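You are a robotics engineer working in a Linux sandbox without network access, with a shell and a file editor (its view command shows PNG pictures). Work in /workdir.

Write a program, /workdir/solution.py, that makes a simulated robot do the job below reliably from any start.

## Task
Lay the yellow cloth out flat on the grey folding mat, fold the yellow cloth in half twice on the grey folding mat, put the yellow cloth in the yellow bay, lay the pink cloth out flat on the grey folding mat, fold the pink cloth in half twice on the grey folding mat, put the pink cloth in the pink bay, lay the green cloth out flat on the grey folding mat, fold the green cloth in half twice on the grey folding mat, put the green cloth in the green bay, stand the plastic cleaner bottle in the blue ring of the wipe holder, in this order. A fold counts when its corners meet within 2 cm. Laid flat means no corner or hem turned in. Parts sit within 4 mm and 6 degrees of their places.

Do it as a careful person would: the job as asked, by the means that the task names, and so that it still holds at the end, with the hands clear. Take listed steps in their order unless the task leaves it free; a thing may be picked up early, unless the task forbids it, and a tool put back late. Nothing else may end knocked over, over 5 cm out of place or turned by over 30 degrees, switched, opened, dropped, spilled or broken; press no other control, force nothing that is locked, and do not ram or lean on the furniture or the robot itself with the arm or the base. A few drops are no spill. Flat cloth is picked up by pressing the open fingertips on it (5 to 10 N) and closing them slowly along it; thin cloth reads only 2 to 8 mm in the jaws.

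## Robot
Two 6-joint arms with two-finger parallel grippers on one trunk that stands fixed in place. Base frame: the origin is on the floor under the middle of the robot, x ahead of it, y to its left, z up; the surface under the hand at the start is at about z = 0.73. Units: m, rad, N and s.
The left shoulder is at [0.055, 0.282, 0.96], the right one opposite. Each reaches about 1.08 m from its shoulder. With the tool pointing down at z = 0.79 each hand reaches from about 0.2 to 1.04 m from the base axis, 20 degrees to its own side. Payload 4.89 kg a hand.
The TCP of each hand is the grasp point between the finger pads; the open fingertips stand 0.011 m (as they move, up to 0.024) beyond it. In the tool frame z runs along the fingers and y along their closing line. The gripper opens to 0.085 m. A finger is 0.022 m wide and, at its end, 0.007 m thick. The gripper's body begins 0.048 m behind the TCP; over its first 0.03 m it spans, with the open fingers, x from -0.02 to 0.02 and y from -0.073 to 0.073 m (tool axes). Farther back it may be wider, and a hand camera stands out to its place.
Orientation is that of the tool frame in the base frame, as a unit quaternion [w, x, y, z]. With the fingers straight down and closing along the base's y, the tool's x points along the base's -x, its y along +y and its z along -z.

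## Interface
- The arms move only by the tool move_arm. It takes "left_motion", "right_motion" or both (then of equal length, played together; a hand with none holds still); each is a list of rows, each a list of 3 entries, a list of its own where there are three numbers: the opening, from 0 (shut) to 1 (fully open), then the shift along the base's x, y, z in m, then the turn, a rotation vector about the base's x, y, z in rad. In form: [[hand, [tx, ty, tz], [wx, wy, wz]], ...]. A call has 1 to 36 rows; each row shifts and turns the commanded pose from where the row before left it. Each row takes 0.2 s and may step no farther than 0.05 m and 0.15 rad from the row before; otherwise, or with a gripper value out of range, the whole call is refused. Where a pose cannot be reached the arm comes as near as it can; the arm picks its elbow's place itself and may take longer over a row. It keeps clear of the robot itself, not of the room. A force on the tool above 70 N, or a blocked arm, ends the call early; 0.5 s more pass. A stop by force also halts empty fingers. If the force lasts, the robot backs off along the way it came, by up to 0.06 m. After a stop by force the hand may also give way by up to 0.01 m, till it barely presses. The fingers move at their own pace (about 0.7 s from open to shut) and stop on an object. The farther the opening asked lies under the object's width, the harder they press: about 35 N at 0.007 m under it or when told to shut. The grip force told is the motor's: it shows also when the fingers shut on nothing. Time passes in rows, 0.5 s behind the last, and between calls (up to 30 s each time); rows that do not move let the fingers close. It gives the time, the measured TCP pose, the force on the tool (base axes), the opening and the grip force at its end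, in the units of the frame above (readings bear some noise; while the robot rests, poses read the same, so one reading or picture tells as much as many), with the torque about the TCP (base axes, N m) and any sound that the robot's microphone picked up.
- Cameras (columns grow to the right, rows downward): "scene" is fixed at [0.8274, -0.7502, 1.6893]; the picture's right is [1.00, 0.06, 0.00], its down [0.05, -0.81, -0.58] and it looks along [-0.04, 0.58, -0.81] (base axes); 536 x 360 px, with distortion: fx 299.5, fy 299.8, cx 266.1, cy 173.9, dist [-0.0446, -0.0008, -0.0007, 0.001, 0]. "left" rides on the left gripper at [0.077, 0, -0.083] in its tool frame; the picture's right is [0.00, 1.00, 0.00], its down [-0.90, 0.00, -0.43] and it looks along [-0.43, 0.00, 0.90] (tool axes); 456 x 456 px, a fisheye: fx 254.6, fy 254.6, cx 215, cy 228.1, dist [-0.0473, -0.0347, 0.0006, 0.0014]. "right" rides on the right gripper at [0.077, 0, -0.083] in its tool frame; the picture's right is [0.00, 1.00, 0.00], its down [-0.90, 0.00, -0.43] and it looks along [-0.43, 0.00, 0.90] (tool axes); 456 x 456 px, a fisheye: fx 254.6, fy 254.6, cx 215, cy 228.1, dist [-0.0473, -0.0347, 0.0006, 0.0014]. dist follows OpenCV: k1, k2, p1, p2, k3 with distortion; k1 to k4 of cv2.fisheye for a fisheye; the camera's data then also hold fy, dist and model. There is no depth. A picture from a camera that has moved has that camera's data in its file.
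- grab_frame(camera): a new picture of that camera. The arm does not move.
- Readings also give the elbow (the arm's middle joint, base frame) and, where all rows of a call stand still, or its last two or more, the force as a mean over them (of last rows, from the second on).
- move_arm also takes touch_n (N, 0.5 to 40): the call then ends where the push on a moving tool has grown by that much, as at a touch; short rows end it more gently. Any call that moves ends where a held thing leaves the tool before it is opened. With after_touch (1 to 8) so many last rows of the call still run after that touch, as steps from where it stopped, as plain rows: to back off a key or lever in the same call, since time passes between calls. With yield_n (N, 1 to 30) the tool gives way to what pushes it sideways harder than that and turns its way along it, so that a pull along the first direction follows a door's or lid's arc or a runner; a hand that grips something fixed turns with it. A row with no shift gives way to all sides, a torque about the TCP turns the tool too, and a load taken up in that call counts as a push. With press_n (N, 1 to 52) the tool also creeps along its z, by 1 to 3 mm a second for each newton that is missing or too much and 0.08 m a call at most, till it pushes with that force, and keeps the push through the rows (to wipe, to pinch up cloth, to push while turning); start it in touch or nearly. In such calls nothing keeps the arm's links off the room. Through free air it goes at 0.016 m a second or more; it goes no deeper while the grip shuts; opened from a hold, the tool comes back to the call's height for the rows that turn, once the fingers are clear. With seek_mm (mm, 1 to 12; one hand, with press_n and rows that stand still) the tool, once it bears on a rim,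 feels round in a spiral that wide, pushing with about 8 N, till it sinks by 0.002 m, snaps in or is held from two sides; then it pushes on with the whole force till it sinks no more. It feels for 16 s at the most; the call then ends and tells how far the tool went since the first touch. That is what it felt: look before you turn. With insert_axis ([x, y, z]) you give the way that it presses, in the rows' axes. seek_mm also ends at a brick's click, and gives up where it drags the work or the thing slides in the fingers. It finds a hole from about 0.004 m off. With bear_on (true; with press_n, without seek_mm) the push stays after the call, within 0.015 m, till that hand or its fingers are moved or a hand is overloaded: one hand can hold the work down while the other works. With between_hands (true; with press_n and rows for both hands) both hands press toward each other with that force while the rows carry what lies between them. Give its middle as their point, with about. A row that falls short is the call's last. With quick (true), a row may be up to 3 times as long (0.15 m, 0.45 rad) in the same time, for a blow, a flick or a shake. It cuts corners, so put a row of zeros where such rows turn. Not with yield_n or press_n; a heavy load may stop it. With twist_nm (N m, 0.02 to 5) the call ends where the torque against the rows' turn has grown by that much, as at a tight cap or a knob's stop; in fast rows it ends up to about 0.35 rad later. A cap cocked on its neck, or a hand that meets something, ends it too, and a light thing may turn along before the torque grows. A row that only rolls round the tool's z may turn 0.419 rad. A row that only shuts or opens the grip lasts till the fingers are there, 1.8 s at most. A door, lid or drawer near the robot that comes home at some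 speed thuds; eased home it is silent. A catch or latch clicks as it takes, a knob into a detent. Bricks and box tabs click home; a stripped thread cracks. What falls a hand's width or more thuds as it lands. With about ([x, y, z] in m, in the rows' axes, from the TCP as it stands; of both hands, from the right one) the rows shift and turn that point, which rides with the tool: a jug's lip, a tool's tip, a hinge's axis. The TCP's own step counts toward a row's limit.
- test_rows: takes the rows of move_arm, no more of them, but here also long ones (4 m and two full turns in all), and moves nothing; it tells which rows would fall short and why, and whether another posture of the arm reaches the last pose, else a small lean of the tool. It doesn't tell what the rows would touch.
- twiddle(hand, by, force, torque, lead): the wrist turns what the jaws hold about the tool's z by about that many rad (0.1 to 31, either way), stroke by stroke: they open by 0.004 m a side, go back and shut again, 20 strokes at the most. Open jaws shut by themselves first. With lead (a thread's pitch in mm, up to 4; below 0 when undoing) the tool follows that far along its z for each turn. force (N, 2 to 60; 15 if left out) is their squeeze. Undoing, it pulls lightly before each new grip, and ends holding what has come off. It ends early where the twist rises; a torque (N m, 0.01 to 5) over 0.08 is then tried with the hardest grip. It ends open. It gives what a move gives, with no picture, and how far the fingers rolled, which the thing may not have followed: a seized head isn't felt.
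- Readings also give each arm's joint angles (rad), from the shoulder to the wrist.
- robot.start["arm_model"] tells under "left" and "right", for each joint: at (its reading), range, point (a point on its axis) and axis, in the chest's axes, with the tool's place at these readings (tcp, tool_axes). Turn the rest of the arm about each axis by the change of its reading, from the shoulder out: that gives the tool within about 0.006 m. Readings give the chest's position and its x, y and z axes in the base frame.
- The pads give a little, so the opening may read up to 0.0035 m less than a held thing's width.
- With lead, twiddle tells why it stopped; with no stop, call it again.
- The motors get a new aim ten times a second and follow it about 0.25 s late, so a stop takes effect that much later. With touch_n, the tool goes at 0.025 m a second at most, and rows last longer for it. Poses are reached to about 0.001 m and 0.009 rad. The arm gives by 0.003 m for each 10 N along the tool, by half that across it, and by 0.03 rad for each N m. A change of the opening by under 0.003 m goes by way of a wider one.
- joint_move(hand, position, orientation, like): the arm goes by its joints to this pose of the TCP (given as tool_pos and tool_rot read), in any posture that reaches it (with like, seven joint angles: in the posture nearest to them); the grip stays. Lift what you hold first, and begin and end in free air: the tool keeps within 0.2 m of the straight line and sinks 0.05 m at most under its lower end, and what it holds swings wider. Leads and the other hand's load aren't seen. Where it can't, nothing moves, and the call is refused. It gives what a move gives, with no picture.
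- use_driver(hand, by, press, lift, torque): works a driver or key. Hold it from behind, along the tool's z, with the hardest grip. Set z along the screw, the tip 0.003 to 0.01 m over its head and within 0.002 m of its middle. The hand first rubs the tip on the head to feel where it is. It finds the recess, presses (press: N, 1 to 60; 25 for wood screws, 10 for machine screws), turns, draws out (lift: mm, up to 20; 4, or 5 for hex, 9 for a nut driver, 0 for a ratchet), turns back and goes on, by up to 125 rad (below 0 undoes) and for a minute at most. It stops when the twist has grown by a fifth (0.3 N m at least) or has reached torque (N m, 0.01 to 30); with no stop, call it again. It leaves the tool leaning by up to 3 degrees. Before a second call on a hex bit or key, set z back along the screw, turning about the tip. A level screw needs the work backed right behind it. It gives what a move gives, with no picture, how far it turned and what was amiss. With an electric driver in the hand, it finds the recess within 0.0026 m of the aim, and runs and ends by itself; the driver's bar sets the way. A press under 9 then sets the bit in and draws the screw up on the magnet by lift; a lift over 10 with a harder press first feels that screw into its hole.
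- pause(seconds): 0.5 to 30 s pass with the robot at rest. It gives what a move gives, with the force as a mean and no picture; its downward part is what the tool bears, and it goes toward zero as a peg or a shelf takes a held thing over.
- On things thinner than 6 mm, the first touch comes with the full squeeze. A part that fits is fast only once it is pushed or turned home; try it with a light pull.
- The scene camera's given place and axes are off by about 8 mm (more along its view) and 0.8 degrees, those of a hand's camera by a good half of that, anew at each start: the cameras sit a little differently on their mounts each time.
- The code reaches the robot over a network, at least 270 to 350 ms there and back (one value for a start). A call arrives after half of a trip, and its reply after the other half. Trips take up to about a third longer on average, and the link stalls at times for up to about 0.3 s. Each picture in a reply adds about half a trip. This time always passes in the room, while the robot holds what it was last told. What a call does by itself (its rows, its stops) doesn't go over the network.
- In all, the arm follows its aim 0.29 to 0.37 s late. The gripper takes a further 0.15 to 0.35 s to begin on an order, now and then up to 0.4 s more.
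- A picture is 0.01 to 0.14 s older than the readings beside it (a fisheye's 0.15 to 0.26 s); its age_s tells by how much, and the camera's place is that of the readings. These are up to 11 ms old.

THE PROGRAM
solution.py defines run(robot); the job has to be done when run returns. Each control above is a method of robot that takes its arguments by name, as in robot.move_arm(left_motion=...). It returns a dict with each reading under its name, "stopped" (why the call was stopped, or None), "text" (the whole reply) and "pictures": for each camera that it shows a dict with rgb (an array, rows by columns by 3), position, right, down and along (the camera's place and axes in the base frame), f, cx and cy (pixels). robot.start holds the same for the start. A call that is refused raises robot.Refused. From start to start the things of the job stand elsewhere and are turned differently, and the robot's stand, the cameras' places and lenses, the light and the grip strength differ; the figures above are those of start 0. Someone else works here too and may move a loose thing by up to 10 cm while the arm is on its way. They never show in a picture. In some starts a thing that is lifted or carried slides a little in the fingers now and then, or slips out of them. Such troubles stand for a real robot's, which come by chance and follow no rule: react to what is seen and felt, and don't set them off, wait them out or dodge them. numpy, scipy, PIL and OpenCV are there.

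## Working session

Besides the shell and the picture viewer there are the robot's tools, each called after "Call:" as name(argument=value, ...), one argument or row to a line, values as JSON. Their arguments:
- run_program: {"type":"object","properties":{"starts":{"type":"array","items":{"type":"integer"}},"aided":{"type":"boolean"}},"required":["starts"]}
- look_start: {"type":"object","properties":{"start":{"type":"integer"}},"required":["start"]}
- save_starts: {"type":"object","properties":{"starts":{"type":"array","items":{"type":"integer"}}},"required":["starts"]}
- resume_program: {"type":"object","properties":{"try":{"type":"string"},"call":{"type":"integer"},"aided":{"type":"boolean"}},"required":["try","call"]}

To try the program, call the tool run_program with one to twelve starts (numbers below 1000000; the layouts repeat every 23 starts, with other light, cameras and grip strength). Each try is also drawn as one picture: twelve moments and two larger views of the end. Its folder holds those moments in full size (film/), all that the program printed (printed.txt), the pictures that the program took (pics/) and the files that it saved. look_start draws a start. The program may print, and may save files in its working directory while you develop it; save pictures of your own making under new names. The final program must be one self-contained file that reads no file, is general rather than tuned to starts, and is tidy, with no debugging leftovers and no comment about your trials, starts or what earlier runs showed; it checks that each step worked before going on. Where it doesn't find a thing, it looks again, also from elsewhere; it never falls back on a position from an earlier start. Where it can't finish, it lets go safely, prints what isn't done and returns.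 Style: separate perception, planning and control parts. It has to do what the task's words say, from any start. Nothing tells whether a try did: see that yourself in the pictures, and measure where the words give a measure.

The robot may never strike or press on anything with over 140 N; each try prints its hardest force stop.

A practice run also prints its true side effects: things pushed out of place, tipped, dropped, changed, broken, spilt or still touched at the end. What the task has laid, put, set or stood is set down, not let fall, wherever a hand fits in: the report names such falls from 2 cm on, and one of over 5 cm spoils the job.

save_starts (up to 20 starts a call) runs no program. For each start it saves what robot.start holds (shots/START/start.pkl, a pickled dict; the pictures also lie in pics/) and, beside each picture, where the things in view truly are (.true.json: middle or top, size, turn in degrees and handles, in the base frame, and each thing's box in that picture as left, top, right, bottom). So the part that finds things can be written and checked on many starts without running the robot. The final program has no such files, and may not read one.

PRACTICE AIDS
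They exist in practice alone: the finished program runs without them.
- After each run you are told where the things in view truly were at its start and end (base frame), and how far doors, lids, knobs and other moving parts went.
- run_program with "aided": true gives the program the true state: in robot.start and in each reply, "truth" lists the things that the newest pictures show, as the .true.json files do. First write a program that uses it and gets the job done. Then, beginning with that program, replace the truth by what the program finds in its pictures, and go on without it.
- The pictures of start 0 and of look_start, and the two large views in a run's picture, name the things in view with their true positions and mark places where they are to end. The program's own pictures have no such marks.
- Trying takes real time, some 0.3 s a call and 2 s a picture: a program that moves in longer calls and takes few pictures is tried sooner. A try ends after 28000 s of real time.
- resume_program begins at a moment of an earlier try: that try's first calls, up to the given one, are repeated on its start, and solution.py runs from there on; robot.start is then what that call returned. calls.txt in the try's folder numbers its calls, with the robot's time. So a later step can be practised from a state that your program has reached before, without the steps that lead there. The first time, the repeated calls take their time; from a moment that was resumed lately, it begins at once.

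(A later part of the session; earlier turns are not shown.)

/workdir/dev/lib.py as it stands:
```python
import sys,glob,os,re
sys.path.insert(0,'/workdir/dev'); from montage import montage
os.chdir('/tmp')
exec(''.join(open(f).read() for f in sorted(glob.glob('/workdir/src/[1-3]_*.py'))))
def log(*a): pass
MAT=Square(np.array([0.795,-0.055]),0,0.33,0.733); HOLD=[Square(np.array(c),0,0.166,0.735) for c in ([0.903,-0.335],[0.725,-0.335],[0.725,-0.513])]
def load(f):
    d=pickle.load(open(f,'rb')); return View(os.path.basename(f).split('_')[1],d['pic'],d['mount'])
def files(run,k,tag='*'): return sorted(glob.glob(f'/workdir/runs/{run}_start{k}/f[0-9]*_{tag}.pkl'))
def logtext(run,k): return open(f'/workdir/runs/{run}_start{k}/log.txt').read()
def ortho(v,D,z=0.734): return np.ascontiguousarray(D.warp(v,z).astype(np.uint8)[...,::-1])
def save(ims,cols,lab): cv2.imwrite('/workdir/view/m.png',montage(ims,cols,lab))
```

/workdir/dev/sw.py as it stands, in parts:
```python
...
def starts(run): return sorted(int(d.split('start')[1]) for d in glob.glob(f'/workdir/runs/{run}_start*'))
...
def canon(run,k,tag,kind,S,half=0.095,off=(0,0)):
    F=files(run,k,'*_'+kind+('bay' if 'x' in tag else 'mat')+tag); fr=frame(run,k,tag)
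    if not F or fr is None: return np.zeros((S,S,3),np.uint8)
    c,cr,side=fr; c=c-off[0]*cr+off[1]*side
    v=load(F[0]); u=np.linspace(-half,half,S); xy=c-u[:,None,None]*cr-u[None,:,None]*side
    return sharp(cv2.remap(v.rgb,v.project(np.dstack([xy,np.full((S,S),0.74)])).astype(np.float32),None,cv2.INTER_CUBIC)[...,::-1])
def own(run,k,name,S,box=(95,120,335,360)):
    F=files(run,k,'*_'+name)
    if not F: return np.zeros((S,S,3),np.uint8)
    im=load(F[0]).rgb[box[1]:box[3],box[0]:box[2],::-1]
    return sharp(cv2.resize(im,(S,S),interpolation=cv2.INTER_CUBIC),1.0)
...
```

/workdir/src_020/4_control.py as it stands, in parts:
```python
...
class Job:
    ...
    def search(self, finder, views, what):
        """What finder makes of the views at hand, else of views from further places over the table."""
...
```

```bash
cd /workdir && cat src/4_control.py
```

```text
# ======================================================================================
# Control
# ======================================================================================

TROUBLE = ("its limit", "left the tool", "blocked")     # words in the robot's reasons for a stop
GOES, BOTTLE_GOES = 85, 6       # at each cloth and at the bottle, before giving up


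class Setback(Exception):
    """A step did not work out."""


class Arms:
    """Plays stages on the robot and keeps track of the commanded poses."""

    def __init__(self, robot):
        self.robot = robot
        self.reading = robot.start
        self.mounts = {camera: np.zeros(6) for camera in (*HANDS, "scene")}
        self.poses = {hand: Pose.measured(self.reading[hand + "_tool_pos"], self.reading[hand + "_tool_rot"], OPEN, 0.0)
                      for hand in HANDS}
        self.n = 0; self.t0 = time.time(); self.tag = ''  #DBG

    def gap(self, hand):
        return self.reading[hand + "_finger_gap"]

    def measured(self, hand):
        pose = self.poses[hand]
        return Pose.measured(self.reading[hand + "_tool_pos"], self.reading[hand + "_tool_rot"], pose.gap, pose.yaw)

    def move(self, *stages, hands=HANDS, settle=False, stride=0.045, **options):
        """Returns whether a touch or search that was asked for ended the move; any other early end is a setback."""
        track = [self.poses, *steps(self.poses, [*stages, *[{}] * (2 * settle)], stride)]
        for first in range(0, len(track) - 1, 36):
            part = track[first:first + 37]
            rows = {hand + "_motion": [self.row(a[hand], b[hand]) for a, b in zip(part, part[1:])] for hand in hands}
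            try:
                self.reading = self.robot.move_arm(**rows, **options)
            except self.robot.Refused as refusal:
                raise Setback(f"a move was refused: {refusal}") from refusal
            self.poses = dict(part[-1])
            stopped = self.reading["stopped"]
            r = self.reading  #DBG
            log('t', r['time_s'], 'real', int(time.time() - self.t0), 'rows', len(part) - 1, options, [l[:150] for l in r['text'].split('\n') if not l.startswith(('left_', 'right_', 'chest', 'time_s', 'left joints', 'right joints', 'truth'))])  #DBG
            for h in hands: log('    ', h, r[h + '_tool_pos'], 'err', np.round(1000 * (np.array(r[h + '_tool_pos']) - self.poses[h].pos), 1), 'yaw %.2f lean %.2f' % (self.poses[h].yaw, norm(self.poses[h].lean)), 'F', r[h + '_ft_force'], 'gap', r[h + '_finger_gap'], r[h + '_finger_force'])  #DBG
            astray = any(norm(self.measured(hand).pos - self.poses[hand].pos) > 0.02 for hand in hands)
            at_rest = settle and first + 37 >= len(track)
            if stopped or astray or at_rest or "press_n" in options:
                for hand in hands:
                    give = 0.0003 * max(self.reading[hand + "_ft_force"][2], 0) * ("press_n" in options)
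                    self.poses[hand] = self.measured(hand).moved(-give * UP)
            if stopped and options.keys() & {"touch_n", "seek_mm"} and not any(word in stopped for word in TROUBLE):
                return True
            if stopped or (astray and "press_n" not in options):
                raise Setback(stopped or "a hand fell short of its goal")
        return False

    @staticmethod
    def row(a, b):
        turn = cv2.Rodrigues(b.axes @ a.axes.T)[0].ravel()
        return [float(min(b.gap / OPEN, 1)), (b.pos - a.pos).tolist(), turn.tolist()]

    def look(self, camera):
        picture = self.robot.grab_frame(camera=camera)["pictures"][camera]
        self.n += 1; log('look', self.n, camera, self.tag)  #DBG
        pickle.dump({'pic': picture, 'mount': self.mounts[camera]}, open('f%03d_%s_%s.pkl' % (self.n, camera, self.tag), 'wb'))  #DBG
        return View(camera, picture, self.mounts[camera])


class Job:
    """The steps of the job, each checked before the next."""

    def __init__(self, robot):
        self.arms = Arms(robot)
        self.plan = Planner()
        self.ring = None

    # ------------------------------------------------------------ moving and looking

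    def go(self, goal, first=()):
        """Takes the stages in first, then a free way to the goal, and comes to rest."""
        poses = self.arms.poses
        for stage in first:
            poses = {**poses, **stage}
        route = self.plan.route(poses, goal)
        if route is None:
            if first:
                self.arms.move(*first)
            raise Setback("there is no free way for the hands")
        self.arms.move(*first, *route, settle=True)

    def views_from(self, goal, cameras=HANDS):
        if any(norm(pose.pos - self.arms.poses[hand].pos) + abs(pose.yaw - self.arms.poses[hand].yaw) > 0.03
               for hand, pose in goal.items()):
            self.go(goal)
        return [self.arms.look(camera) for camera in cameras]

    def views_of(self, xy, hand=None):
        hand, goals = self.plan.viewpoints(xy, hand)
        goals.sort(key=lambda goal: norm(goal[hand].pos - self.arms.poses[hand].pos))
        return [self.views_from(goal, [hand])[0] for goal in goals]

    def search(self, finder, views, what):
        """What finder makes of the views at hand, else of views from further places over the table."""
        found = finder(views)
        for ahead, left in ((0.75, 0.15), (0.92, 0.15), (0.75, 0.33), (0.92, 0.42), (0.7, 0.55)):
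            if found is None:
                goal = {hand: self.plan.lookout(hand, [ahead, min(left * SIDE[hand], 0.36)], height=0.28) for hand in HANDS}
                found = finder(self.views_from(goal, (*HANDS, "scene")))
        if found is None:
            raise Setback(f"the {what} is not to be seen")
        return found

    def survey(self):
        """Finds the mat, the bays and the ring, and calibrates the hand cameras on the mat's edges."""
        def first(finder):
            return lambda views: next((found for found in map(finder, views) if found is not None), None)

        self.arms.tag = 'cal'  #DBG
        plan, scene = self.plan, self.arms.look("scene")
        plan.mat = self.search(first(find_mat), [scene], "mat")
        views = [view for goal in plan.calibration_poses() for view in self.views_from(goal)]
        plan.mat, mounts = calibrate(views, first(find_mat)(views) or plan.mat)
        self.arms.mounts.update(mounts)
        plan.brink = find_brink(views, plan.mat)
        log('mat', plan.mat, mounts, plan.brink)  #DBG
        for colour in CLOTHS:
            plan.bays[colour] = self.search(first(lambda view: find_bay(view, colour)), views + [scene], colour + " bay")
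        self.arms.tag = 'bays'  #DBG
        holder = np.mean([bay.centre for bay in plan.bays.values()], axis=0)
        close = self.views_of(holder + [0.05, 0])
        for colour, bay in plan.bays.items():
            nearest_first = sorted(close, key=lambda view: norm(view.place[:2] - bay.centre))
            plan.bays[colour] = first(lambda view: find_bay(view, colour))(nearest_first) or bay
        self.ring = self.search(lambda seen: find_ring(seen, holder), close, "blue ring")
        plan.cap = find_cap(views + close + [scene])
        log('bays', plan.bays, 'cap', plan.cap, self.ring)  #DBG

    def see(self, colour):
        """The cloth of this colour as it lies now."""
        plan = self.plan
        views = self.views_from(plan.watch())
        cap = find_cap(views)
        plan.cap = plan.cap if cap is None else cap
        spot = self.search(lambda seen: spot_cloth(seen, colour, plan.bays[colour]), views, colour + " cloth")
        if plan.mat.outside(spot) > 0.0:
            views = self.views_of(spot)
        cloth = find_cloth(views, colour, Grid(spot, 0.25, 0.001), plan.mat.z, plan.bays)
        if cloth is None:
            raise Setback(f"the {colour} cloth is not where it was spotted")
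        q = cloth.quad  #DBG
        log('SEE', self.arms.tag, 'area %.4f' % cloth.area, 'centre', q.centre, 'sides', q.sides, 'gaps', q.gaps, 'stray', q.stray, 'skew', q.skew, 'yaw', wrap(bearing(q.normals[0]), np.pi / 2))  #DBG
        return cloth

    # ------------------------------------------------------------ handling cloth

    def nest(self, hand, targets, shift):
        """Readies two loose layers for one pinch, which by itself takes only the top one; returns the pose for it.

        The fingertips slide the top layer back, raise a ridge in the one under it and slide the top one over that.
        """
        arms, pose, lifted, narrow = self.arms, targets[hand], 0.016 * UP, 0.022
        start = pose.moved(at(0.0055 * unit(shift), 0))
        arms.move({hand: start}, {}, {}, {}, {hand: start.moved(at(shift, 0))}, {}, hands=list(targets), stride=0.004, press_n=PRESS_FORCE)
        arms.move({hand: arms.poses[hand].moved(lifted / 2)}, {hand: pose.moved(lifted / 2)}, {hand: pose}, hands=[hand], settle=True)
        self.peek(hand)  #DBG
        arms.move({hand: pose}, {}, {}, {hand: pose.moved(gap=0.012)}, hands=[hand], press_n=PRESS_FORCE)
        behind = start.moved(at(shift, 0), narrow)
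        arms.move({hand: arms.poses[hand].moved(lifted / 4)}, {hand: pose.moved(lifted, narrow)}, {},
                  {hand: behind.moved(lifted)}, {hand: behind}, hands=[hand], settle=True)
        self.peek(hand)  #DBG
        arms.move({}, {}, {}, {hand: start.moved(gap=narrow)}, {}, hands=[hand], stride=0.004, press_n=6)
        self.peek(hand)  #DBG
        return replace(start, pos=at(start.pos, arms.poses[hand].pos[2]), gap=narrow)

    def peek(self, hand):  #DBG
        if OPT.get('peek'): tag = self.arms.tag; self.arms.tag = 'p' + tag; self.arms.look(hand); self.arms.tag = tag  #DBG

    def closeup(self, xy):  #DBG
        tag = self.arms.tag; self.arms.tag = 'c' + tag  #DBG
        self.views_from({'right': self.plan.lookout('right', xy + [0.06, 0], height=0.09), 'left': self.plan.park('left')}, ['right']); self.arms.tag = tag  #DBG

    def shut(self, targets, grips):
        """Presses the open fingertips on the cloth, shuts them, and eases off so that they grip in full."""
        arms, hands = self.arms, list(targets)
        closing = [{hand: pose.moved(gap=0.0) for hand, pose in targets.items()}]
        if any(grips[hand].drift is not None for hand in hands):
            closing = [{hand: pose.moved(at(share * grips[hand].drift, 0), (1 - share) * pose.gap)
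                        for hand, pose in targets.items()} for share in np.linspace(0, 1, 9)[1:]] + [{}, {}]
        arms.move(targets, {}, {}, *closing, hands=hands, press_n=PRESS_FORCE)
        arms.move({hand: arms.measured(hand).moved(0.0005 * UP) for hand in hands}, {}, hands=hands)
        weak = [hand for hand in hands if arms.reading[hand + "_finger_force"] < 15
                and arms.gap(hand) > (0.0013 if grips[hand].firm else 0.005)]
        if weak:
            eased = {hand: arms.poses[hand].moved(0.0012 * UP) for hand in weak}
            arms.move(eased, {hand: pose.moved(gap=arms.gap(hand) + 0.004) for hand, pose in eased.items()}, eased, {}, hands=weak)

    def tip_pleats(self, grips):
        """A pleat with a flat top props the fingers apart; taken again a little aside, it tips over."""
        arms = self.arms
        for aside in (0.004, -0.008):
            propped = {hand: arms.poses[hand] for hand, grip in grips.items()
                       if grip.firm and grip.drift is None and arms.gap(hand) > 0.008}
            if propped:
                log('PROPPED', {h: arms.gap(h) for h in propped})  #DBG
                opened = {hand: pose.moved(0.002 * UP, 0.024) for hand, pose in propped.items()}
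                arms.move(opened, {}, hands=list(propped))
                self.shut({hand: pose.moved(aside * pose.axes[:, 1]) for hand, pose in opened.items()},
                          {hand: replace(grips[hand], drift=None) for hand in propped})

    def pinch(self, handling):
        """Pinches the cloth at each grip; a miss is tried again further in."""
        arms, grips = self.arms, handling.grips
        arms.move(*handling.approach, settle=True)
        targets = handling.approach[-1]
        for _ in range(2):
            nested = {hand: self.nest(hand, targets, grips[hand].peel) for hand in targets if grips[hand].peel is not None}
            self.shut({**targets, **nested}, grips)
            self.tip_pleats(grips)
            targets = {hand: pose.moved(at(grips[hand].inward, 0), pose.gap + 0.004)
                       for hand, pose in targets.items() if not grips[hand].least <= arms.gap(hand) <= grips[hand].most}
            log('PINCH', {h: arms.gap(h) for h in grips})  #DBG
            if not targets:
                return
            opened = {hand: arms.poses[hand].moved(0.002 * UP, 0.02) for hand in targets}
            arms.move(opened, {}, {hand: pose.moved(0.012 * UP) for hand, pose in opened.items()},
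                      {hand: pose.moved(0.012 * UP) for hand, pose in targets.items()}, {}, targets, hands=list(targets))
        raise Setback("the fingers did not get hold of the cloth")

    def handle(self, handling, colour):
        """Pinches the cloth up, lays it down, lets go and returns where the fingers left it."""
        plan, arms, hands = self.plan, self.arms, list(handling.grips)
        self.pinch(handling)
        first = {hand: arms.gap(hand) for hand in hands}
        stride = 0.035 if any(grip.firm for grip in handling.grips.values()) else 0.045
        arms.move(*handling.lift, hands=hands, stride=stride)
        lay = handling.lay
        if handling.stretch > 0:
            top = dict(arms.poses)
            apart = unit(top["left"].tip - top["right"].tip) * handling.stretch / 2
            arms.move({hand: top[hand].moved(SIDE[hand] * apart) for hand in HANDS}, touch_n=2.0)
            lay = plan.stretched(lay, top, arms.poses)
        if OPT.get('peek'): tag = arms.tag; arms.tag = 'p' + tag; [arms.look(h) for h in hands]; arms.tag = tag  #DBG
        if any(arms.gap(hand) < grip.least - 0.0003 for hand, grip in handling.grips.items()):
            raise Setback("the cloth slipped out")
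        # A bundle is not pressed on the mat, where it may catch.
        bundled = [hand for hand in hands if not handling.grips[hand].firm and (first[hand] > 0.0045 or arms.gap(hand) > 0.0032)]
        log('BUNDLED', bundled)  #DBG
        last = {hand: pose.moved(0.011 * (hand in bundled) * UP) for hand, pose in lay[-1].items()}
        arms.move(*lay[:-1], last, hands=hands, stride=stride)
        if OPT.get('peek'): arms.move({}, {}, hands=hands); tag = arms.tag; arms.tag = 'e' + tag; [arms.look(h) for h in hands]; arms.tag = tag  #DBG
        held = [pose.tip[:2] for pose in lay[-1].values()]
        if plan.inland(held[0]) < 0:
            cover = cover_behind(arms.look("scene"), colour, plan.mat.point(-plan.brink))
            log('COVER', cover)  #DBG
            if cover < 0.5:
                raise Setback("the cloth might slide off the table")
        self.release(hands, [[entry for entry in step if entry[0] not in bundled] for step in handling.parting])
        return held

    def slide(self, slide):
        """Presses the fingertips on the cloth, slides them and lifts them off again."""
        arms = self.arms
        arms.move(*slide.approach, settle=True)
        arms.move({}, {}, {}, {}, slide.goal, {}, stride=0.012 if len(slide.goal) == 2 else 0.007, press_n=slide.force)
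        self.go(self.plan.watch(), [{hand: pose.moved(rise * UP) for hand, pose in arms.poses.items()} for rise in (0.008, 0.03)])

    def release(self, hands, parting=()):
        """Lets go, pressing on the cloth through the steps of a parting, and brings the hands back over the mat."""
        arms = self.arms
        held = {hand: arms.poses[hand] for hand in hands}
        opening = [{hand: held[hand].moved(at(shift, 0) + (tip_length(0) - tip_length(gap)) * held[hand].axis, gap)
                    for hand, shift, gap in step} for step in parting]
        if any(opening):
            arms.move({}, {}, {}, *opening, hands=list(opening[0]), stride=0.008, press_n=PARTING_FORCE)
        opened = {hand: pose.moved(0.002 * UP, arms.gap(hand) + 0.014) for hand, pose in held.items() if arms.poses[hand].gap == 0}
        poses = {**arms.poses, **opened}
        back = {hand: poses[hand].moved(-0.03 * poses[hand].axis) for hand in hands}
        up = {hand: reaching(hand, pose.tip + 0.06 * UP, pose.yaw, pose.gap, pose.lean) for hand, pose in back.items()}
        self.go(self.plan.watch(), [opened] * 4 * bool(opened) + [back, up])

    def recover(self):
        """After a setback: clears the hands; what they hold aloft or over the table's edge is laid on the mat."""
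        plan, arms = self.plan, self.arms
        inland = {hand: plan.inland(pose.tip[:2]) for hand, pose in arms.poses.items()}
        holding = [hand for hand, pose in arms.poses.items() if pose.gap == 0 and arms.gap(hand) > 0.001
                   and (pose.tip[2] > TABLE_Z + 0.04 or inland[hand] < 0.02)]
        free = {hand: arms.poses[hand].moved(gap=0.03) for hand in HANDS if hand not in holding}
        raised = {}
        for hand, pose in {**arms.poses, **free}.items():
            xy = pose.tip[:2] + (hand in holding) * max(0.12 - inland[hand], 0) * heading(plan.mat.yaw)
            raised[hand] = reaching(hand, at(xy, max(pose.tip[2], TABLE_Z + 0.15)), pose.yaw, pose.gap, pose.lean)
        arms.move(free, {}, {}, raised)
        if holding:
            hand = max(holding, key=arms.gap)
            other, (end, way) = OTHER[hand], list(plan.lanes())[4 + (hand == "right")]
            lane = [{hand: reaching(hand, at(end - back * way, plan.mat.z + height), arms.poses[hand].yaw, 0.0)}
                    for back, height in lay_track(0.3, 0.02, 0.012)]
            self.go({other: plan.park(other), **lane[0]}, [{other: arms.poses[other].moved(gap=0.03)}, {}, {}])
            arms.move(*lane[1:], hands=[hand])
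            self.release([hand])

    def folds_of(self, cloth, progress):
        """How often the cloth is neatly folded on the mat, given how it was before the last go; else None."""
        if self.plan.mat.outside(cloth.quad.corners).max() > 0.003:
            return None
        if is_flat(cloth):
            return 0
        if progress.folds == 0 and is_halved(cloth):
            return 1
        if progress.folds == 1 and is_quartered(cloth, progress.crease, progress.loose):
            return 2
        return None

    def put_away(self, colour):
        """Lays a cloth flat, folds it twice and stows it; after a step that fails it lays it flat anew."""
        plan, arms, bay = self.plan, self.arms, self.plan.bays[colour]
        progress, upset = Progress(), False
        for _ in range(GOES):
            self.count = getattr(self, 'count', -1) + 1; arms.tag = '%s%d' % (colour[0], self.count); OPT.get('vary', lambda: 0)()  #DBG
            go = None
            try:
                if upset:
                    self.recover()
                    upset = False
                cloth = self.see(colour)
                OPT.get('seen', lambda *a: 0)(self, cloth, progress)  #DBG
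                progress.folds = self.folds_of(cloth, progress)
                log('FOLDS', progress.folds); OPT['peek'] = progress.folds in (1, ); OPT['folds'] = progress.folds; OPT.get('cap', lambda f: 0)(progress.folds)  #DBG
                go = plan.next_go(arms.poses, cloth, progress, bay)
                if go is None:
                    raise Setback("no grip on the cloth can be reached")
                if isinstance(go, Slide):
                    self.slide(go)
                    progress = go.after
                else:
                    progress = Progress(progress.folds, go.crease, go.loose, self.handle(go, colour))
                if progress.folds == 2: OPT.get('stowed', lambda *a: 0)(self, bay, progress)  #DBG
                if progress.folds == 2 and is_stowed(self.views_of(bay.centre), colour, bay):
                    return
            except Setback as setback:  #DBG
                log('SETBACK', setback)  #DBG
#FINAL            except Setback:
                tried = [grip.xy for grip in go.grips.values()] if go else []
                again = progress.folds == 1 and not progress.missed
                progress, upset = replace(progress, folds=0 if again else None, missed=progress.missed + tried), True
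        raise Setback(f"the {colour} cloth would not lie as it should")

    # ------------------------------------------------------------ the bottle

    def see_cap(self, views=()):
        """The middle of the bottle's cap, from close by."""
        plan = self.plan
        if plan.cap is not None:
            views = self.views_of(plan.cap[:2] - [0.15, 0], "right")
        rough = self.search(find_cap, views, "bottle")
        if plan.cap is None or norm(rough - plan.cap) > 0.06:
            plan.cap = rough
            close = find_cap(self.views_of(rough[:2] - [0.15, 0], "right"))
            rough = rough if close is None else close
        plan.cap = rough
        log('CAP', rough)  #DBG
        return rough

    def grasp_bottle(self, cap):
        """Takes the upright bottle by its body; returns where its foot is and the hand's lean."""
        plan, arms = self.plan, self.arms
        foot = at(cap, cap[2] - CAP_HEIGHT if cap[2] - CAP_HEIGHT > TABLE_Z + 0.012 else TABLE_Z)
        lean = plan.bottle_lean(foot)
        if lean is None:
            raise Setback("the bottle is out of reach")
        grasp = plan.bottle_pose(foot, OPEN, lean)
        if not shows_cap(self.views_from({"right": grasp.moved(-0.1 * grasp.axis)}, ["right"])[0], cap):
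            raise Setback("the bottle is not where it was")
        arms.move({"right": grasp}, hands=["right"], stride=0.02, settle=True)
        arms.move({"right": grasp.moved(gap=0.0)}, hands=["right"], settle=True)
        if abs(arms.gap("right") - BOTTLE_WIDTH) > 0.008:
            raise Setback("the fingers missed the bottle")
        return foot, lean

    def seat_bottle(self, foot, lean):
        """Carries the held bottle over the ring and feels it in; if it won't go in, back to where it stood."""
        plan, arms = self.plan, self.arms

        def foot_height():
            return arms.measured("right").pos[2] - BOTTLE_GRIP - HOLDER_FLOOR_Z

        track = [{"right": plan.bottle_pose(point, 0.0, lean)} for point in plan.bottle_track(foot, self.ring)]
        arms.move(*track, hands=["right"], stride=0.03, settle=True)
        arms.look('right')  #DBG
        self.lower_bottle()
        log('FOOT', foot_height())  #DBG
        if foot_height() > 0.015:
            arms.move({}, {}, hands=["right"], press_n=10, seek_mm=8, insert_axis=[0, 0, -1])
            log('FOOT', foot_height())  #DBG
        if foot_height() > 0.022:
            arms.move(*track[::-1], hands=["right"], stride=0.03, settle=True)
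            raise Setback("the bottle does not go into the ring")
        self.free_bottle()
        plan.cap = at(self.ring.centre, HOLDER_FLOOR_Z + CAP_HEIGHT)

    def lower_bottle(self):
        """Lowers the held bottle until it stands on something."""
        pose = self.arms.poses["right"]
        self.arms.move({"right": replace(pose, pos=at(pose.pos, TABLE_Z + BOTTLE_GRIP - 0.005))},
                       hands=["right"], stride=0.004, touch_n=4.0)

    def free_bottle(self):
        pose = self.arms.poses["right"].moved(gap=OPEN)
        self.arms.move({"right": pose}, {}, {"right": pose.moved(-0.12 * pose.axis)}, hands=["right"], stride=0.02)

    def stand_bottle(self):
        """Stands the bottle in its ring and looks whether it is there."""
        arms = self.arms
        arms.tag = 'bottle'  #DBG
        for _ in range(BOTTLE_GOES):
            try:
                cap = self.see_cap()
                if norm(cap[:2] - self.ring.centre) < 0.01 and abs(cap[2] - CAP_HEIGHT - HOLDER_FLOOR_Z) < 0.012:
                    return
                if cap[2] < TABLE_Z + 0.09: raise Setback('lying')  #DBG
                self.seat_bottle(*self.grasp_bottle(cap))
            except Setback as setback:  #DBG
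                log('SETBACK', setback)  #DBG
#FINAL            except Setback:
                if arms.poses["right"].gap == 0 and arms.gap("right") > BOTTLE_WIDTH / 2:
                    self.lower_bottle()
                self.free_bottle()
        raise Setback("the bottle would not stand in its ring")

    def let_go(self):
        """Leaves the hands empty and away from the work, as far as the robot still can."""
        with suppress(Setback):
            self.recover()
        with suppress(Setback):
            self.go({hand: self.plan.park(hand) for hand in HANDS})


def run(robot):
    job = Job(robot)
    todo = [f"the {colour} cloth is not folded and in its bay" for colour in CLOTHS] + ["the bottle is not in its ring"]
    try:
        job.survey()
        for colour in CLOTHS:
            job.put_away(colour)
            todo.pop(0)
        job.stand_bottle()
        print("All three cloths lie folded in their bays, and the bottle stands in its ring.")
    except Setback as setback:
        job.let_go()
        print(f"Stopped, as {setback}. Not done: {'; '.join(todo)}.")
```

```bash
cd /workdir && cat dev/sw.py; grep -n -A45 "chosen FO" runs/020_start108/log.txt | cut -c1-220 | head -70
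```

```text
"""python3 dev/sw.py RUN HOLD lo hi [S]: one row per practice stow: before, own-camera stages, after, corner view"""
exec(open('/workdir/dev/lib.py').read())
def sharp(g,a=1.5,s=5): g=g.astype(np.float32); return np.clip(g+a*(g-cv2.GaussianBlur(g,(0,0),s)),0,255).astype(np.uint8)
def starts(run): return sorted(int(d.split('start')[1]) for d in glob.glob(f'/workdir/runs/{run}_start*'))
def frame(run,k,tag):
    m=re.search(rf'LOOSE {tag} (\[.*?\]) (\[.*?\]) (\[.*?\])',logtext(run,k))
    if not m: return None
    cr,lo,c=(np.array(eval(x)) for x in m.groups()); return c,cr,perp(cr)*np.sign(perp(cr)@lo)
def canon(run,k,tag,kind,S,half=0.095,off=(0,0)):
    F=files(run,k,'*_'+kind+('bay' if 'x' in tag else 'mat')+tag); fr=frame(run,k,tag)
    if not F or fr is None: return np.zeros((S,S,3),np.uint8)
    c,cr,side=fr; c=c-off[0]*cr+off[1]*side
    v=load(F[0]); u=np.linspace(-half,half,S); xy=c-u[:,None,None]*cr-u[None,:,None]*side
    return sharp(cv2.remap(v.rgb,v.project(np.dstack([xy,np.full((S,S),0.74)])).astype(np.float32),None,cv2.INTER_CUBIC)[...,::-1])
def own(run,k,name,S,box=(95,120,335,360)):
    F=files(run,k,'*_'+name)
    if not F: return np.zeros((S,S,3),np.uint8)
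    im=load(F[0]).rgb[box[1]:box[3],box[0]:box[2],::-1]
    return sharp(cv2.resize(im,(S,S),interpolation=cv2.INTER_CUBIC),1.0)
def stows(run):
    for k in starts(run):
        T=logtext(run,k)
        for m in re.finditer(r'PRACTICE (\S+) (\{.*\})',T):
            tag=m.group(1); rest=T[m.end():]; rest=rest[:re.search('INBAY|SETBACK|$',rest).start()]
            base,n=tag.split('x'); prev=base if n=='1' else '%sx%d'%(base,int(n)-1)
            yield dict(k=k,tag=tag,prev=prev,gaps=[round(1000*float(g),1) for g in re.findall(r"PINCH \{'right': (\S+)\}",rest)],sweep='SWEEP' in rest,text=rest,**eval(m.group(2)))
if __name__=='__main__':
    run,hold,lo,hi=sys.argv[1],sys.argv[2],int(sys.argv[3]),int(sys.argv[4]); S=int(sys.argv[5]) if len(sys.argv)>5 else 240; ims=[];lab=[]
    for r in [r for r in stows(run) if r['hold']==hold][lo:hi]:
        k,tag=r['k'],r['tag']
        ims+=[canon(run,k,r['prev'],'l',S)]+[own(run,k,n+tag,S,(45,110,385,450)) for n in 'abcde']+[canon(run,k,tag,'l',S),canon(run,k,tag,'k',S,0.045,(0.045,0.045))]
        lab+=['%s %s'%(k,tag),'b%s g%s'%(r['bite'],r['gaps']),'','t%s'%r['tilt'],'','','','']
    save(ims,8,lab)
215:chosen FO {'left': ([0.709, 0.04], -2.16), 'right': ([0.655, -0.042], -2.16)} (0.06, 0.45) [0.8718, -0.1192] [0.8705, -0.4922]
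216-t 181.8 real 957 rows 23 {} []
217-     left [0.714, 0.0501, 0.7615] err [1.1, 1.3, -1.1] yaw -2.16 lean 0.45 F [-0.4, 0.5, -0.1] gap 0.0346 0.0
218-     right [0.6541, -0.0423, 0.7612] err [1.0, -0.1, 0.5] yaw 0.98 lean 0.09 F [-0.2, 0.5, -0.6] gap 0.0351 0.0
219-t 185.4 real 981 rows 13 {'press_n': 9.0} []
220-     left [0.7255, 0.0368, 0.76] err [-2.0, -2.3, -2.6] yaw -2.16 lean 0.45 F [-5.3, 2.3, 9.0] gap 0.0042 29.6
221-     right [0.6669, -0.05, 0.7592] err [-0.7, 1.9, -1.5] yaw 0.98 lean 0.09 F [-4.0, 1.4, 9.5] gap 0.0027 6.0
222-t 186.9 real 992 rows 2 {} []
223-     left [0.7256, 0.0368, 0.7602] err [0.1, 0.0, -0.3] yaw -2.16 lean 0.46 F [-2.1, 0.3, 2.2] gap 0.0041 29.5
224-     right [0.6674, -0.0509, 0.7596] err [0.5, -0.9, -0.1] yaw 0.98 lean 0.10 F [-0.9, 2.0, 3.4] gap 0.0027 6.4
225-t 189.5 real 1009 rows 4 {} []
226-     right [0.667, -0.0514, 0.7596] err [0.1, -1.4, -1.3] yaw 0.98 lean 0.10 F [0.5, -0.2, 3.4] gap 0.0023 29.7
227-PINCH {'left': 0.0041, 'right': 0.0023}
228-t 191.2 real 1021 rows 3 {} []
229-     left [0.7369, 0.023, 0.7719] err [-1.0, -1.7, -1.9] yaw -2.09 lean 0.45 F [-0.7, -2.9, 0.2] gap 0.0041 29.8
230-     right [0.685, -0.0718, 0.7706] err [1.2, -1.2, -1.4] yaw 1.06 lean 0.09 F [1.2, 1.3, 0.1] gap 0.0023 30.1
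231-look 25 left pp6
232-look 26 right pp6
233-BUNDLED []
234-t 195.0 real 1053 rows 8 {} []
235-     left [0.8947, -0.0659, 0.7671] err [-0.6, -0.9, -0.2] yaw -2.09 lean 0.50 F [-2.3, -2.3, 2.6] gap 0.0046 29.6
236-     right [0.8461, -0.1622, 0.7643] err [0.4, -0.0, -0.7] yaw 1.06 lean 0.09 F [0.8, 2.8, 1.3] gap 0.0023 29.4
237-t 196.4 real 1062 rows 2 {} []
238-     left [0.8946, -0.0658, 0.767] err [-0.7, -0.8, -0.3] yaw -2.09 lean 0.50 F [-1.6, -1.2, 3.9] gap 0.004 30.0
239-     right [0.8462, -0.1623, 0.7641] err [0.5, -0.1, -0.9] yaw 1.06 lean 0.09 F [-0.2, 2.6, 1.7] gap 0.0023 29.6
240-look 27 left ep6
241-look 28 right ep6
242-t 203.9 real 1091 rows 27 {} []
243-     left [0.8048, 0.0551, 0.974] err [0.4, -0.8, -2.0] yaw 0.00 lean 0.00 F [-0.1, 0.1, 0.0] gap 0.0851 0.0
244-     right [0.8034, -0.1663, 0.9736] err [-1.0, -2.2, -2.4] yaw 0.00 lean 0.00 F [0.6, 0.8, -0.1] gap 0.0853 0.0
245-look 29 left p7
246-look 30 right p7
247-SEE p7 area 0.0151 centre [0.8429, -0.0924] sides [0.1175, 0.127, 0.1243, 0.1241] gaps [0.0022, 0.0025, 0.0058, 0.0029] stray 0.0048 skew 0.0478 yaw -0.5483
248-QUAD p7 [[0.7602, -0.1154], [0.8604, -0.1767], [0.9293, -0.07], [0.8218, -0.0077]]
249-LOOSE p7 [-0.8705, 0.4922] [0.2309, -0.973] [0.8429, -0.0924]
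250-t 208.3 real 1102 rows 11 {} []
251-     left [0.5994, 0.3813, 1.0106] err [-0.6, 1.3, -0.4] yaw 0.00 lean 0.00 F [0.5, 1.5, -0.3] gap 0.0851 0.0
252-     right [0.8922, -0.0921, 0.81] err [-0.7, 0.3, -1.0] yaw 0.00 lean 0.00 F [-0.9, -1.0, 0.3] gap 0.0853 0.0
253-look 31 right lmatp7
254-t 213.2 real 1111 rows 17 {} []
255-     left [0.5993, 0.3779, 1.011] err [-0.7, -2.1, 0.0] yaw 0.00 lean 0.00 F [0.0, 0.0, 0.9] gap 0.0851 0.1
256-     right [0.858, -0.1521, 0.8271] err [0.8, 0.4, 0.8] yaw 1.80 lean 0.35 F [0.2, -1.0, 1.4] gap 0.0853 0.1
257-t 214.8 real 1114 rows 3 {} []
258-     right [0.8577, -0.1521, 0.7851] err [0.5, 0.4, -1.2] yaw 1.80 lean 0.35 F [0.7, -0.5, -0.5] gap 0.0853 0.0
259-look 32 right kmatp7
260-t 216.8 real 1120 rows 2 {} []
--
666:chosen FO {'left': ([0.704, 0.038], -2.1), 'right': ([0.656, -0.044], -2.1)} (0.06, 0.45) [0.8714, -0.1176] [0.8615, -0.5078]
667-t 578.6 real 2908 rows 23 {} []
668-     left [0.7071, 0.0467, 0.7616] err [-0.7, 0.0, -1.0] yaw -2.10 lean 0.45 F [0.4, -0.3, -0.1] gap 0.0349 0.0
669-     right [0.6544, -0.0442, 0.7609] err [0.0, 0.2, 0.2] yaw 1.04 lean 0.09 F [0.0, -0.1, 0.0] gap 0.0348 0.0
670-t 582.3 real 2936 rows 13 {'press_n': 9.0} []
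671-     left [0.721, 0.0359, 0.7602] err [-1.9, -1.9, -2.4] yaw -2.10 lean 0.45 F [-4.9, 2.5, 9.2] gap 0.0033 3.4
672-     right [0.6696, -0.052, 0.7596] err [0.2, 1.3, -1.1] yaw 1.04 lean 0.09 F [-3.7, 2.8, 7.7] gap 0.0031 4.4
673-t 583.7 real 2947 rows 2 {} []
674-     left [0.721, 0.0358, 0.7603] err [0.0, -0.1, -0.4] yaw -2.10 lean 0.45 F [-3.0, 1.9, 5.6] gap 0.0033 3.8
675-     right [0.6696, -0.0521, 0.7597] err [0.0, -0.1, -0.4] yaw 1.05 lean 0.09 F [-2.1, 2.2, 4.0] gap 0.0031 5.4
676-t 586.5 real 2969 rows 4 {} []
677-     left [0.7212, 0.0348, 0.7609] err [0.2, -1.1, -1.0] yaw -2.10 lean 0.45 F [-0.1, -0.1, 0.3] gap 0.0029 28.9
678-     right [0.6703, -0.053, 0.7597] err [0.7, -1.0, -1.6] yaw 1.05 lean 0.09 F [0.0, -0.4, 2.1] gap 0.0025 21.0
679-PINCH {'left': 0.0029, 'right': 0.0025}
680-t 588.1 real 2983 rows 3 {} []
681-     left [0.7391, 0.0266, 0.7718] err [-0.0, -0.6, -2.0] yaw -2.10 lean 0.45 F [-1.5, -3.4, 0.4] gap 0.0029 28.6
682-     right [0.6858, -0.0641, 0.77] err [0.7, 0.2, -2.0] yaw 1.04 lean 0.09 F [1.8, 3.1, 0.2] gap 0.0025 21.6
683-look 69 left pg20
684-look 70 right pg20
685-BUNDLED []
686-t 592.0 real 3017 rows 9 {} []
687-     left [0.8949, -0.0667, 0.7662] err [-0.0, -1.3, -1.1] yaw -2.10 lean 0.50 F [-1.3, -2.8, 0.9] gap 0.0029 29.0
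688-     right [0.8456, -0.159, 0.7628] err [0.3, -0.2, -2.2] yaw 1.04 lean 0.09 F [1.6, 2.3, 0.8] gap 0.0025 21.7
```

```bash
cd /workdir && cat > dev/fo.py <<'EOF'
"""python3 dev/fo.py RUN lo hi [S]: one row per fold_over: before, own camera at end of lay, top, corner, bay top, bay corner"""
import sys; ARG=sys.argv; sys.argv=['x']
src=open('/workdir/dev/sw.py').read().split("if __name__")[0]; exec(src)
def folds(run):
    for k in starts(run):
        T=logtext(run,k)
        for m in re.finditer(r'chosen FO (.*)',T):
            before=T[:m.start()]; tag=re.findall(r'SEE (\w+)',before)[-1]; mode=re.findall(r'MODE (\{.*\})',before)
            rest=T[m.end():]; e=re.search(r'FOLDS (\S+)|SETBACK.*',rest); seg=rest[:e.end()] if e else rest
            nxt=tag[0]+str(int(tag[1:])+1)
            st=re.search(r'chosen ST',rest[len(seg):len(seg)+900]); stg=[]
            if st:
                r2=rest[len(seg):]; e2=re.search(r'STOWED.*|SETBACK.*',r2); s2=r2[:e2.end()] if e2 else r2
                stg=[round(1000*float(g),1) for g in re.findall(r"PINCH \{'right': (\S+)\}",s2)]; stg.append(e2.group(0) if e2 else '')
            yield dict(k=k,tag=tag,nxt=nxt,mode=eval(mode[-1]) if mode else {},pinch=[[round(1000*v,1) for v in eval(p).values()] for p in re.findall(r'PINCH (\{.*\})',seg)],
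                       res=e.group(0) if e else '',see=(re.findall(r'SEE .*',seg) or [''])[0],quart=(re.findall(r'QUART.*',seg) or [''])[0],st=stg,pre=re.findall(r'SEE .*',before)[-1],head=m.group(1))
if __name__=='__main__':
    run=ARG[1]; R=list(folds(run))
    if len(ARG)==2:
        for i,r in enumerate(R):
            print(i,r['k'],r['tag'],r['mode'].get('bite'),r['mode'].get('arc'),r['pinch'],r['res'],r['st'])
            f=lambda s:' '.join('%s %s'%(n,np.round(1000*np.array(eval(v))).astype(int).tolist()) for n,v in re.findall(r'(sides|gaps) (\[.*?\])',s))
            print('      pre',f(r['pre']),'| post',f(r['see']),r['quart'])
    else:
        lo,hi=int(ARG[2]),int(ARG[3]); S=int(ARG[4]) if len(ARG)>4 else 300; ims=[];lab=[]
        for r in R[lo:hi]:
            k,t,n=r['k'],r['tag'],r['nxt']
            ims+=[own(run,k,'left_e'+t,S,(45,110,385,450)) if 0 else canon(run,k,n,'l',S),canon(run,k,n,'k',S,0.045,(0.045,0.045)),canon(run,k,n+'x1','l',S),canon(run,k,n+'x1','k',S,0.045,(0.045,0.045))]
            lab+=['%s %s b%s a%s'%(k,t,r['mode'].get('bite'),r['mode'].get('arc')),r['res'],str(r['st'][:-1]),'']
        save(ims,8 if S<260 else 4,lab)
EOF
python3 dev/fo.py 020; python3 dev/fo.py 020 0 10 240
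```

```text
0 107 p9 0.04 0.46 [[3.8, 3.2]] FOLDS 2 [4.0, 'STOWED 0.8403 0.0006']
      pre sides [263, 125, 258, 125] gaps [4, 5, 1, 1] | post sides [140, 130, 119, 128] gaps [3, 9, 4, 2] QUART 0.0091 0.002 [0.003, 0.0089, 0.0036] 1.0021 0.1368
1 107 g18 0.028 0.36 [[3.6, 1.8], [3.6, 2.0]] FOLDS 2 [4.2, 'STOWED 0.9185 0.0']
      pre sides [267, 125, 256, 123] gaps [4, 5, 0, 1] | post sides [130, 128, 121, 128] gaps [2, 6, 2, 3] QUART 0.0018 0.0007 [0.0025, 0.0062, 0.0024] 0.969 0.0786
2 108 p6 0.028 0.36 [[4.1, 2.3]] FOLDS 2 [4.1, 'STOWED 0.9276 0.0']
      pre sides [263, 125, 253, 126] gaps [5, 6, 2, 0] | post sides [118, 127, 124, 124] gaps [2, 2, 6, 3] QUART -0.0041 -0.001 [0.0022, 0.0025, 0.0058] 0.9208 0.0478
3 108 g20 0.028 0.46 [[2.9, 2.5]] FOLDS 2 [3.5, 'STOWED 0.9224 0.0002']
      pre sides [258, 125, 258, 122] gaps [4, 5, 1, 1] | post sides [124, 127, 130, 125] gaps [2, 5, 9, 2] QUART 0.0018 -0.0001 [0.0025, 0.0048, 0.0092] 0.9643 0.0708
4 109 g24 0.04 0.36 [[3.1, 3.1]] FOLDS 2 [4.0, 'STOWED 0.9586 0.0']
      pre sides [258, 127, 258, 127] gaps [4, 2, 2, 0] | post sides [123, 127, 137, 129] gaps [4, 12, 7, 3] QUART 0.0057 0.0013 [0.0037, 0.0116, 0.0074] 0.9941 0.0787
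5 110 y7 0.028 0.46 [[3.3, 9.2]] FOLDS 2 [3.8, 'STOWED 0.9074 0.0']
      pre sides [265, 124, 256, 126] gaps [6, 6, 2, 0] | post sides [132, 126, 123, 129] gaps [3, 7, 3, 4] QUART 0.0027 0.0024 [0.0031, 0.0072, 0.003] 0.9812 0.1302
6 110 p17 0.04 0.46 [[4.1, 3.7]] FOLDS None []
      pre sides [258, 127, 261, 128] gaps [5, 3, 1, 0] | post sides [126, 136, 132, 126] gaps [2, 16, 10, 2] QUART 0.0043 0.0088 [0.0015, 0.0161, 0.0102] 1.0043 0.0976
7 111 y12 0.028 0.36 [[3.5, 1.4], [3.5, 2.1]] FOLDS 2 [4.1, 'STOWED 0.8985 0.0']
      pre sides [261, 121, 258, 124] gaps [3, 7, 1, 3] | post sides [127, 126, 125, 125] gaps [2, 12, 8, 2] QUART 0.0009 -0.001 [0.0016, 0.0118, 0.0084] 0.9524 0.0274
8 113 p10 0.04 0.36 [[2.5, 3.2]] FOLDS None []
      pre sides [259, 125, 258, 125] gaps [3, 6, 1, 9] | post sides [133, 127, 138, 128] gaps [4, 6, 16, 2] QUART 0.0099 0.001 [0.0035, 0.0065, 0.0155] 1.0306 0.0692
9 114 y5 0.028 0.36 [[4.3, 2.2]] FOLDS 2 [4.7, 'STOWED 0.9056 0.0']
      pre sides [259, 127, 259, 128] gaps [4, 4, 2, 0] | post sides [117, 127, 129, 127] gaps [2, 4, 8, 3] QUART -0.001 0.0002 [0.002, 0.0035, 0.0085] 0.9466 0.1109
10 114 p12 0.028 0.46 [[2.1, 2.2]] FOLDS None []
      pre sides [261, 126, 257, 129] gaps [4, 3, 2, 1] | post sides [116, 128, 118, 128] gaps [3, 3, 2, 2] QUART -0.0082 0.0016 [0.0026, 0.0028, 0.0024] 0.9121 0.0281
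11 114 p21 0.04 0.46 [[3.5, 3.3]] FOLDS 2 [4.0, 'STOWED 0.9346 0.0']
      pre sides [259, 127, 257, 127] gaps [3, 4, 1, 1] | post sides [133, 127, 122, 126] gaps [2, 6, 6, 2] QUART 0.0041 -0.0 [0.002, 0.0065, 0.0062] 0.9738 0.0941
12 115 p5 0.04 0.46 [[3.9, 4.0]] FOLDS 2 [5.5, 'STOWED 0.8827 0.0']
      pre sides [258, 126, 257, 125] gaps [4, 6, 1, 1] | post sides [124, 130, 126, 128] gaps [2, 2, 3, 1] QUART -0.0002 0.0032 [0.0017, 0.002, 0.0026] 0.9856 0.0203
13 115 g20 0.028 0.46 [[2.3, 1.6], [2.3, 1.4]] SETBACK the fingers did not get hold of the cloth []
      pre sides [261, 128, 258, 126] gaps [11, 4, 1, 2] | post  
14 116 p6 0.04 0.46 [[3.8, 9.1]] FOLDS 2 [3.7, 'STOWED 0.9421 0.0']
      pre sides [262, 124, 259, 123] gaps [3, 5, 1, 2] | post sides [128, 131, 123, 127] gaps [3, 9, 4, 3] QUART -0.0004 0.0027 [0.0032, 0.0092, 0.0041] 0.975 0.0542
15 116 g16 0.04 0.36 [[4.0, 3.3]] FOLDS 2 [4.1, 'STOWED 0.939 0.0']
      pre sides [259, 127, 255, 122] gaps [3, 5, 2, 1] | post sides [120, 126, 113, 127] gaps [3, 4, 0, 3] QUART -0.0057 0.0013 [0.0034, 0.0037, 0.0002] 0.9027 0.0368
16 117 p14 0.04 0.36 [[4.6, 4.0]] FOLDS 2 [3.8, 'STOWED 0.9683 0.0']
      pre sides [261, 129, 256, 125] gaps [4, 5, 0, 1] | post sides [118, 128, 115, 127] gaps [2, 3, 1, 2] QUART -0.0064 0.0009 [0.0018, 0.0034, 0.0013] 0.9094 0.033
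17 118 y8 0.028 0.46 [[3.6, 7.9]] FOLDS 2 [3.4, 3.4, 'SETBACK the fingers did not get hold of the cloth']
      pre sides [261, 125, 260, 128] gaps [5, 5, 1, 2] | post sides [139, 126, 131, 127] gaps [2, 6, 8, 2] QUART 0.0098 0.0001 [0.0022, 0.0056, 0.0079] 1.0289 0.0388
18 118 y18 0.04 0.46 [[3.5, 3.4]] FOLDS 2 [4.0, 'STOWED 0.9626 0.0']
      pre sides [261, 125, 258, 126] gaps [4, 3, 1, 1] | post sides [136, 125, 122, 127] gaps [3, 9, 5, 1] QUART 0.0063 0.0 [0.0029, 0.0086, 0.0054] 0.9809 0.0783
```

View /workdir/view/m.png

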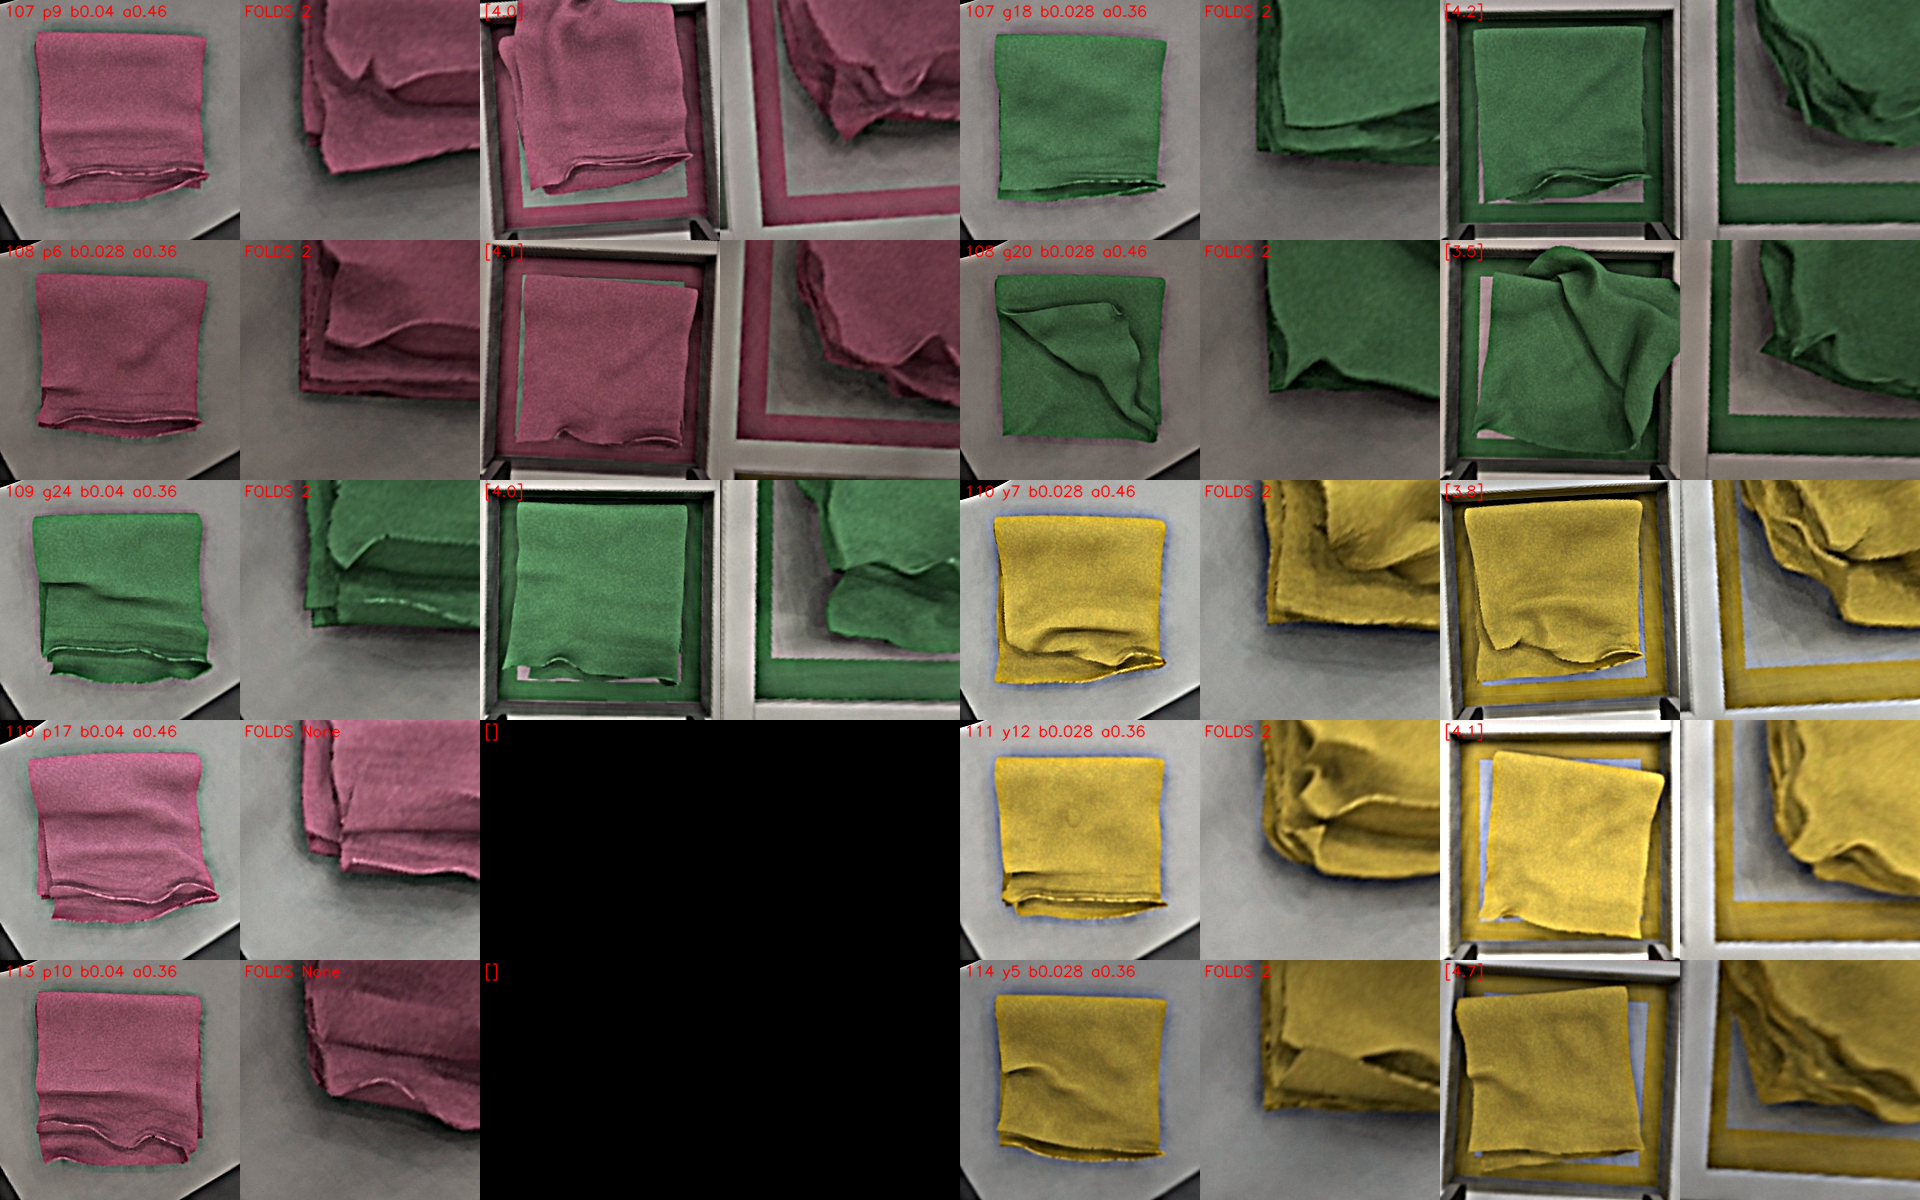

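```bash
cd /workdir && python3 dev/fo.py 020 10 19 240
```

```text
(no output)
```

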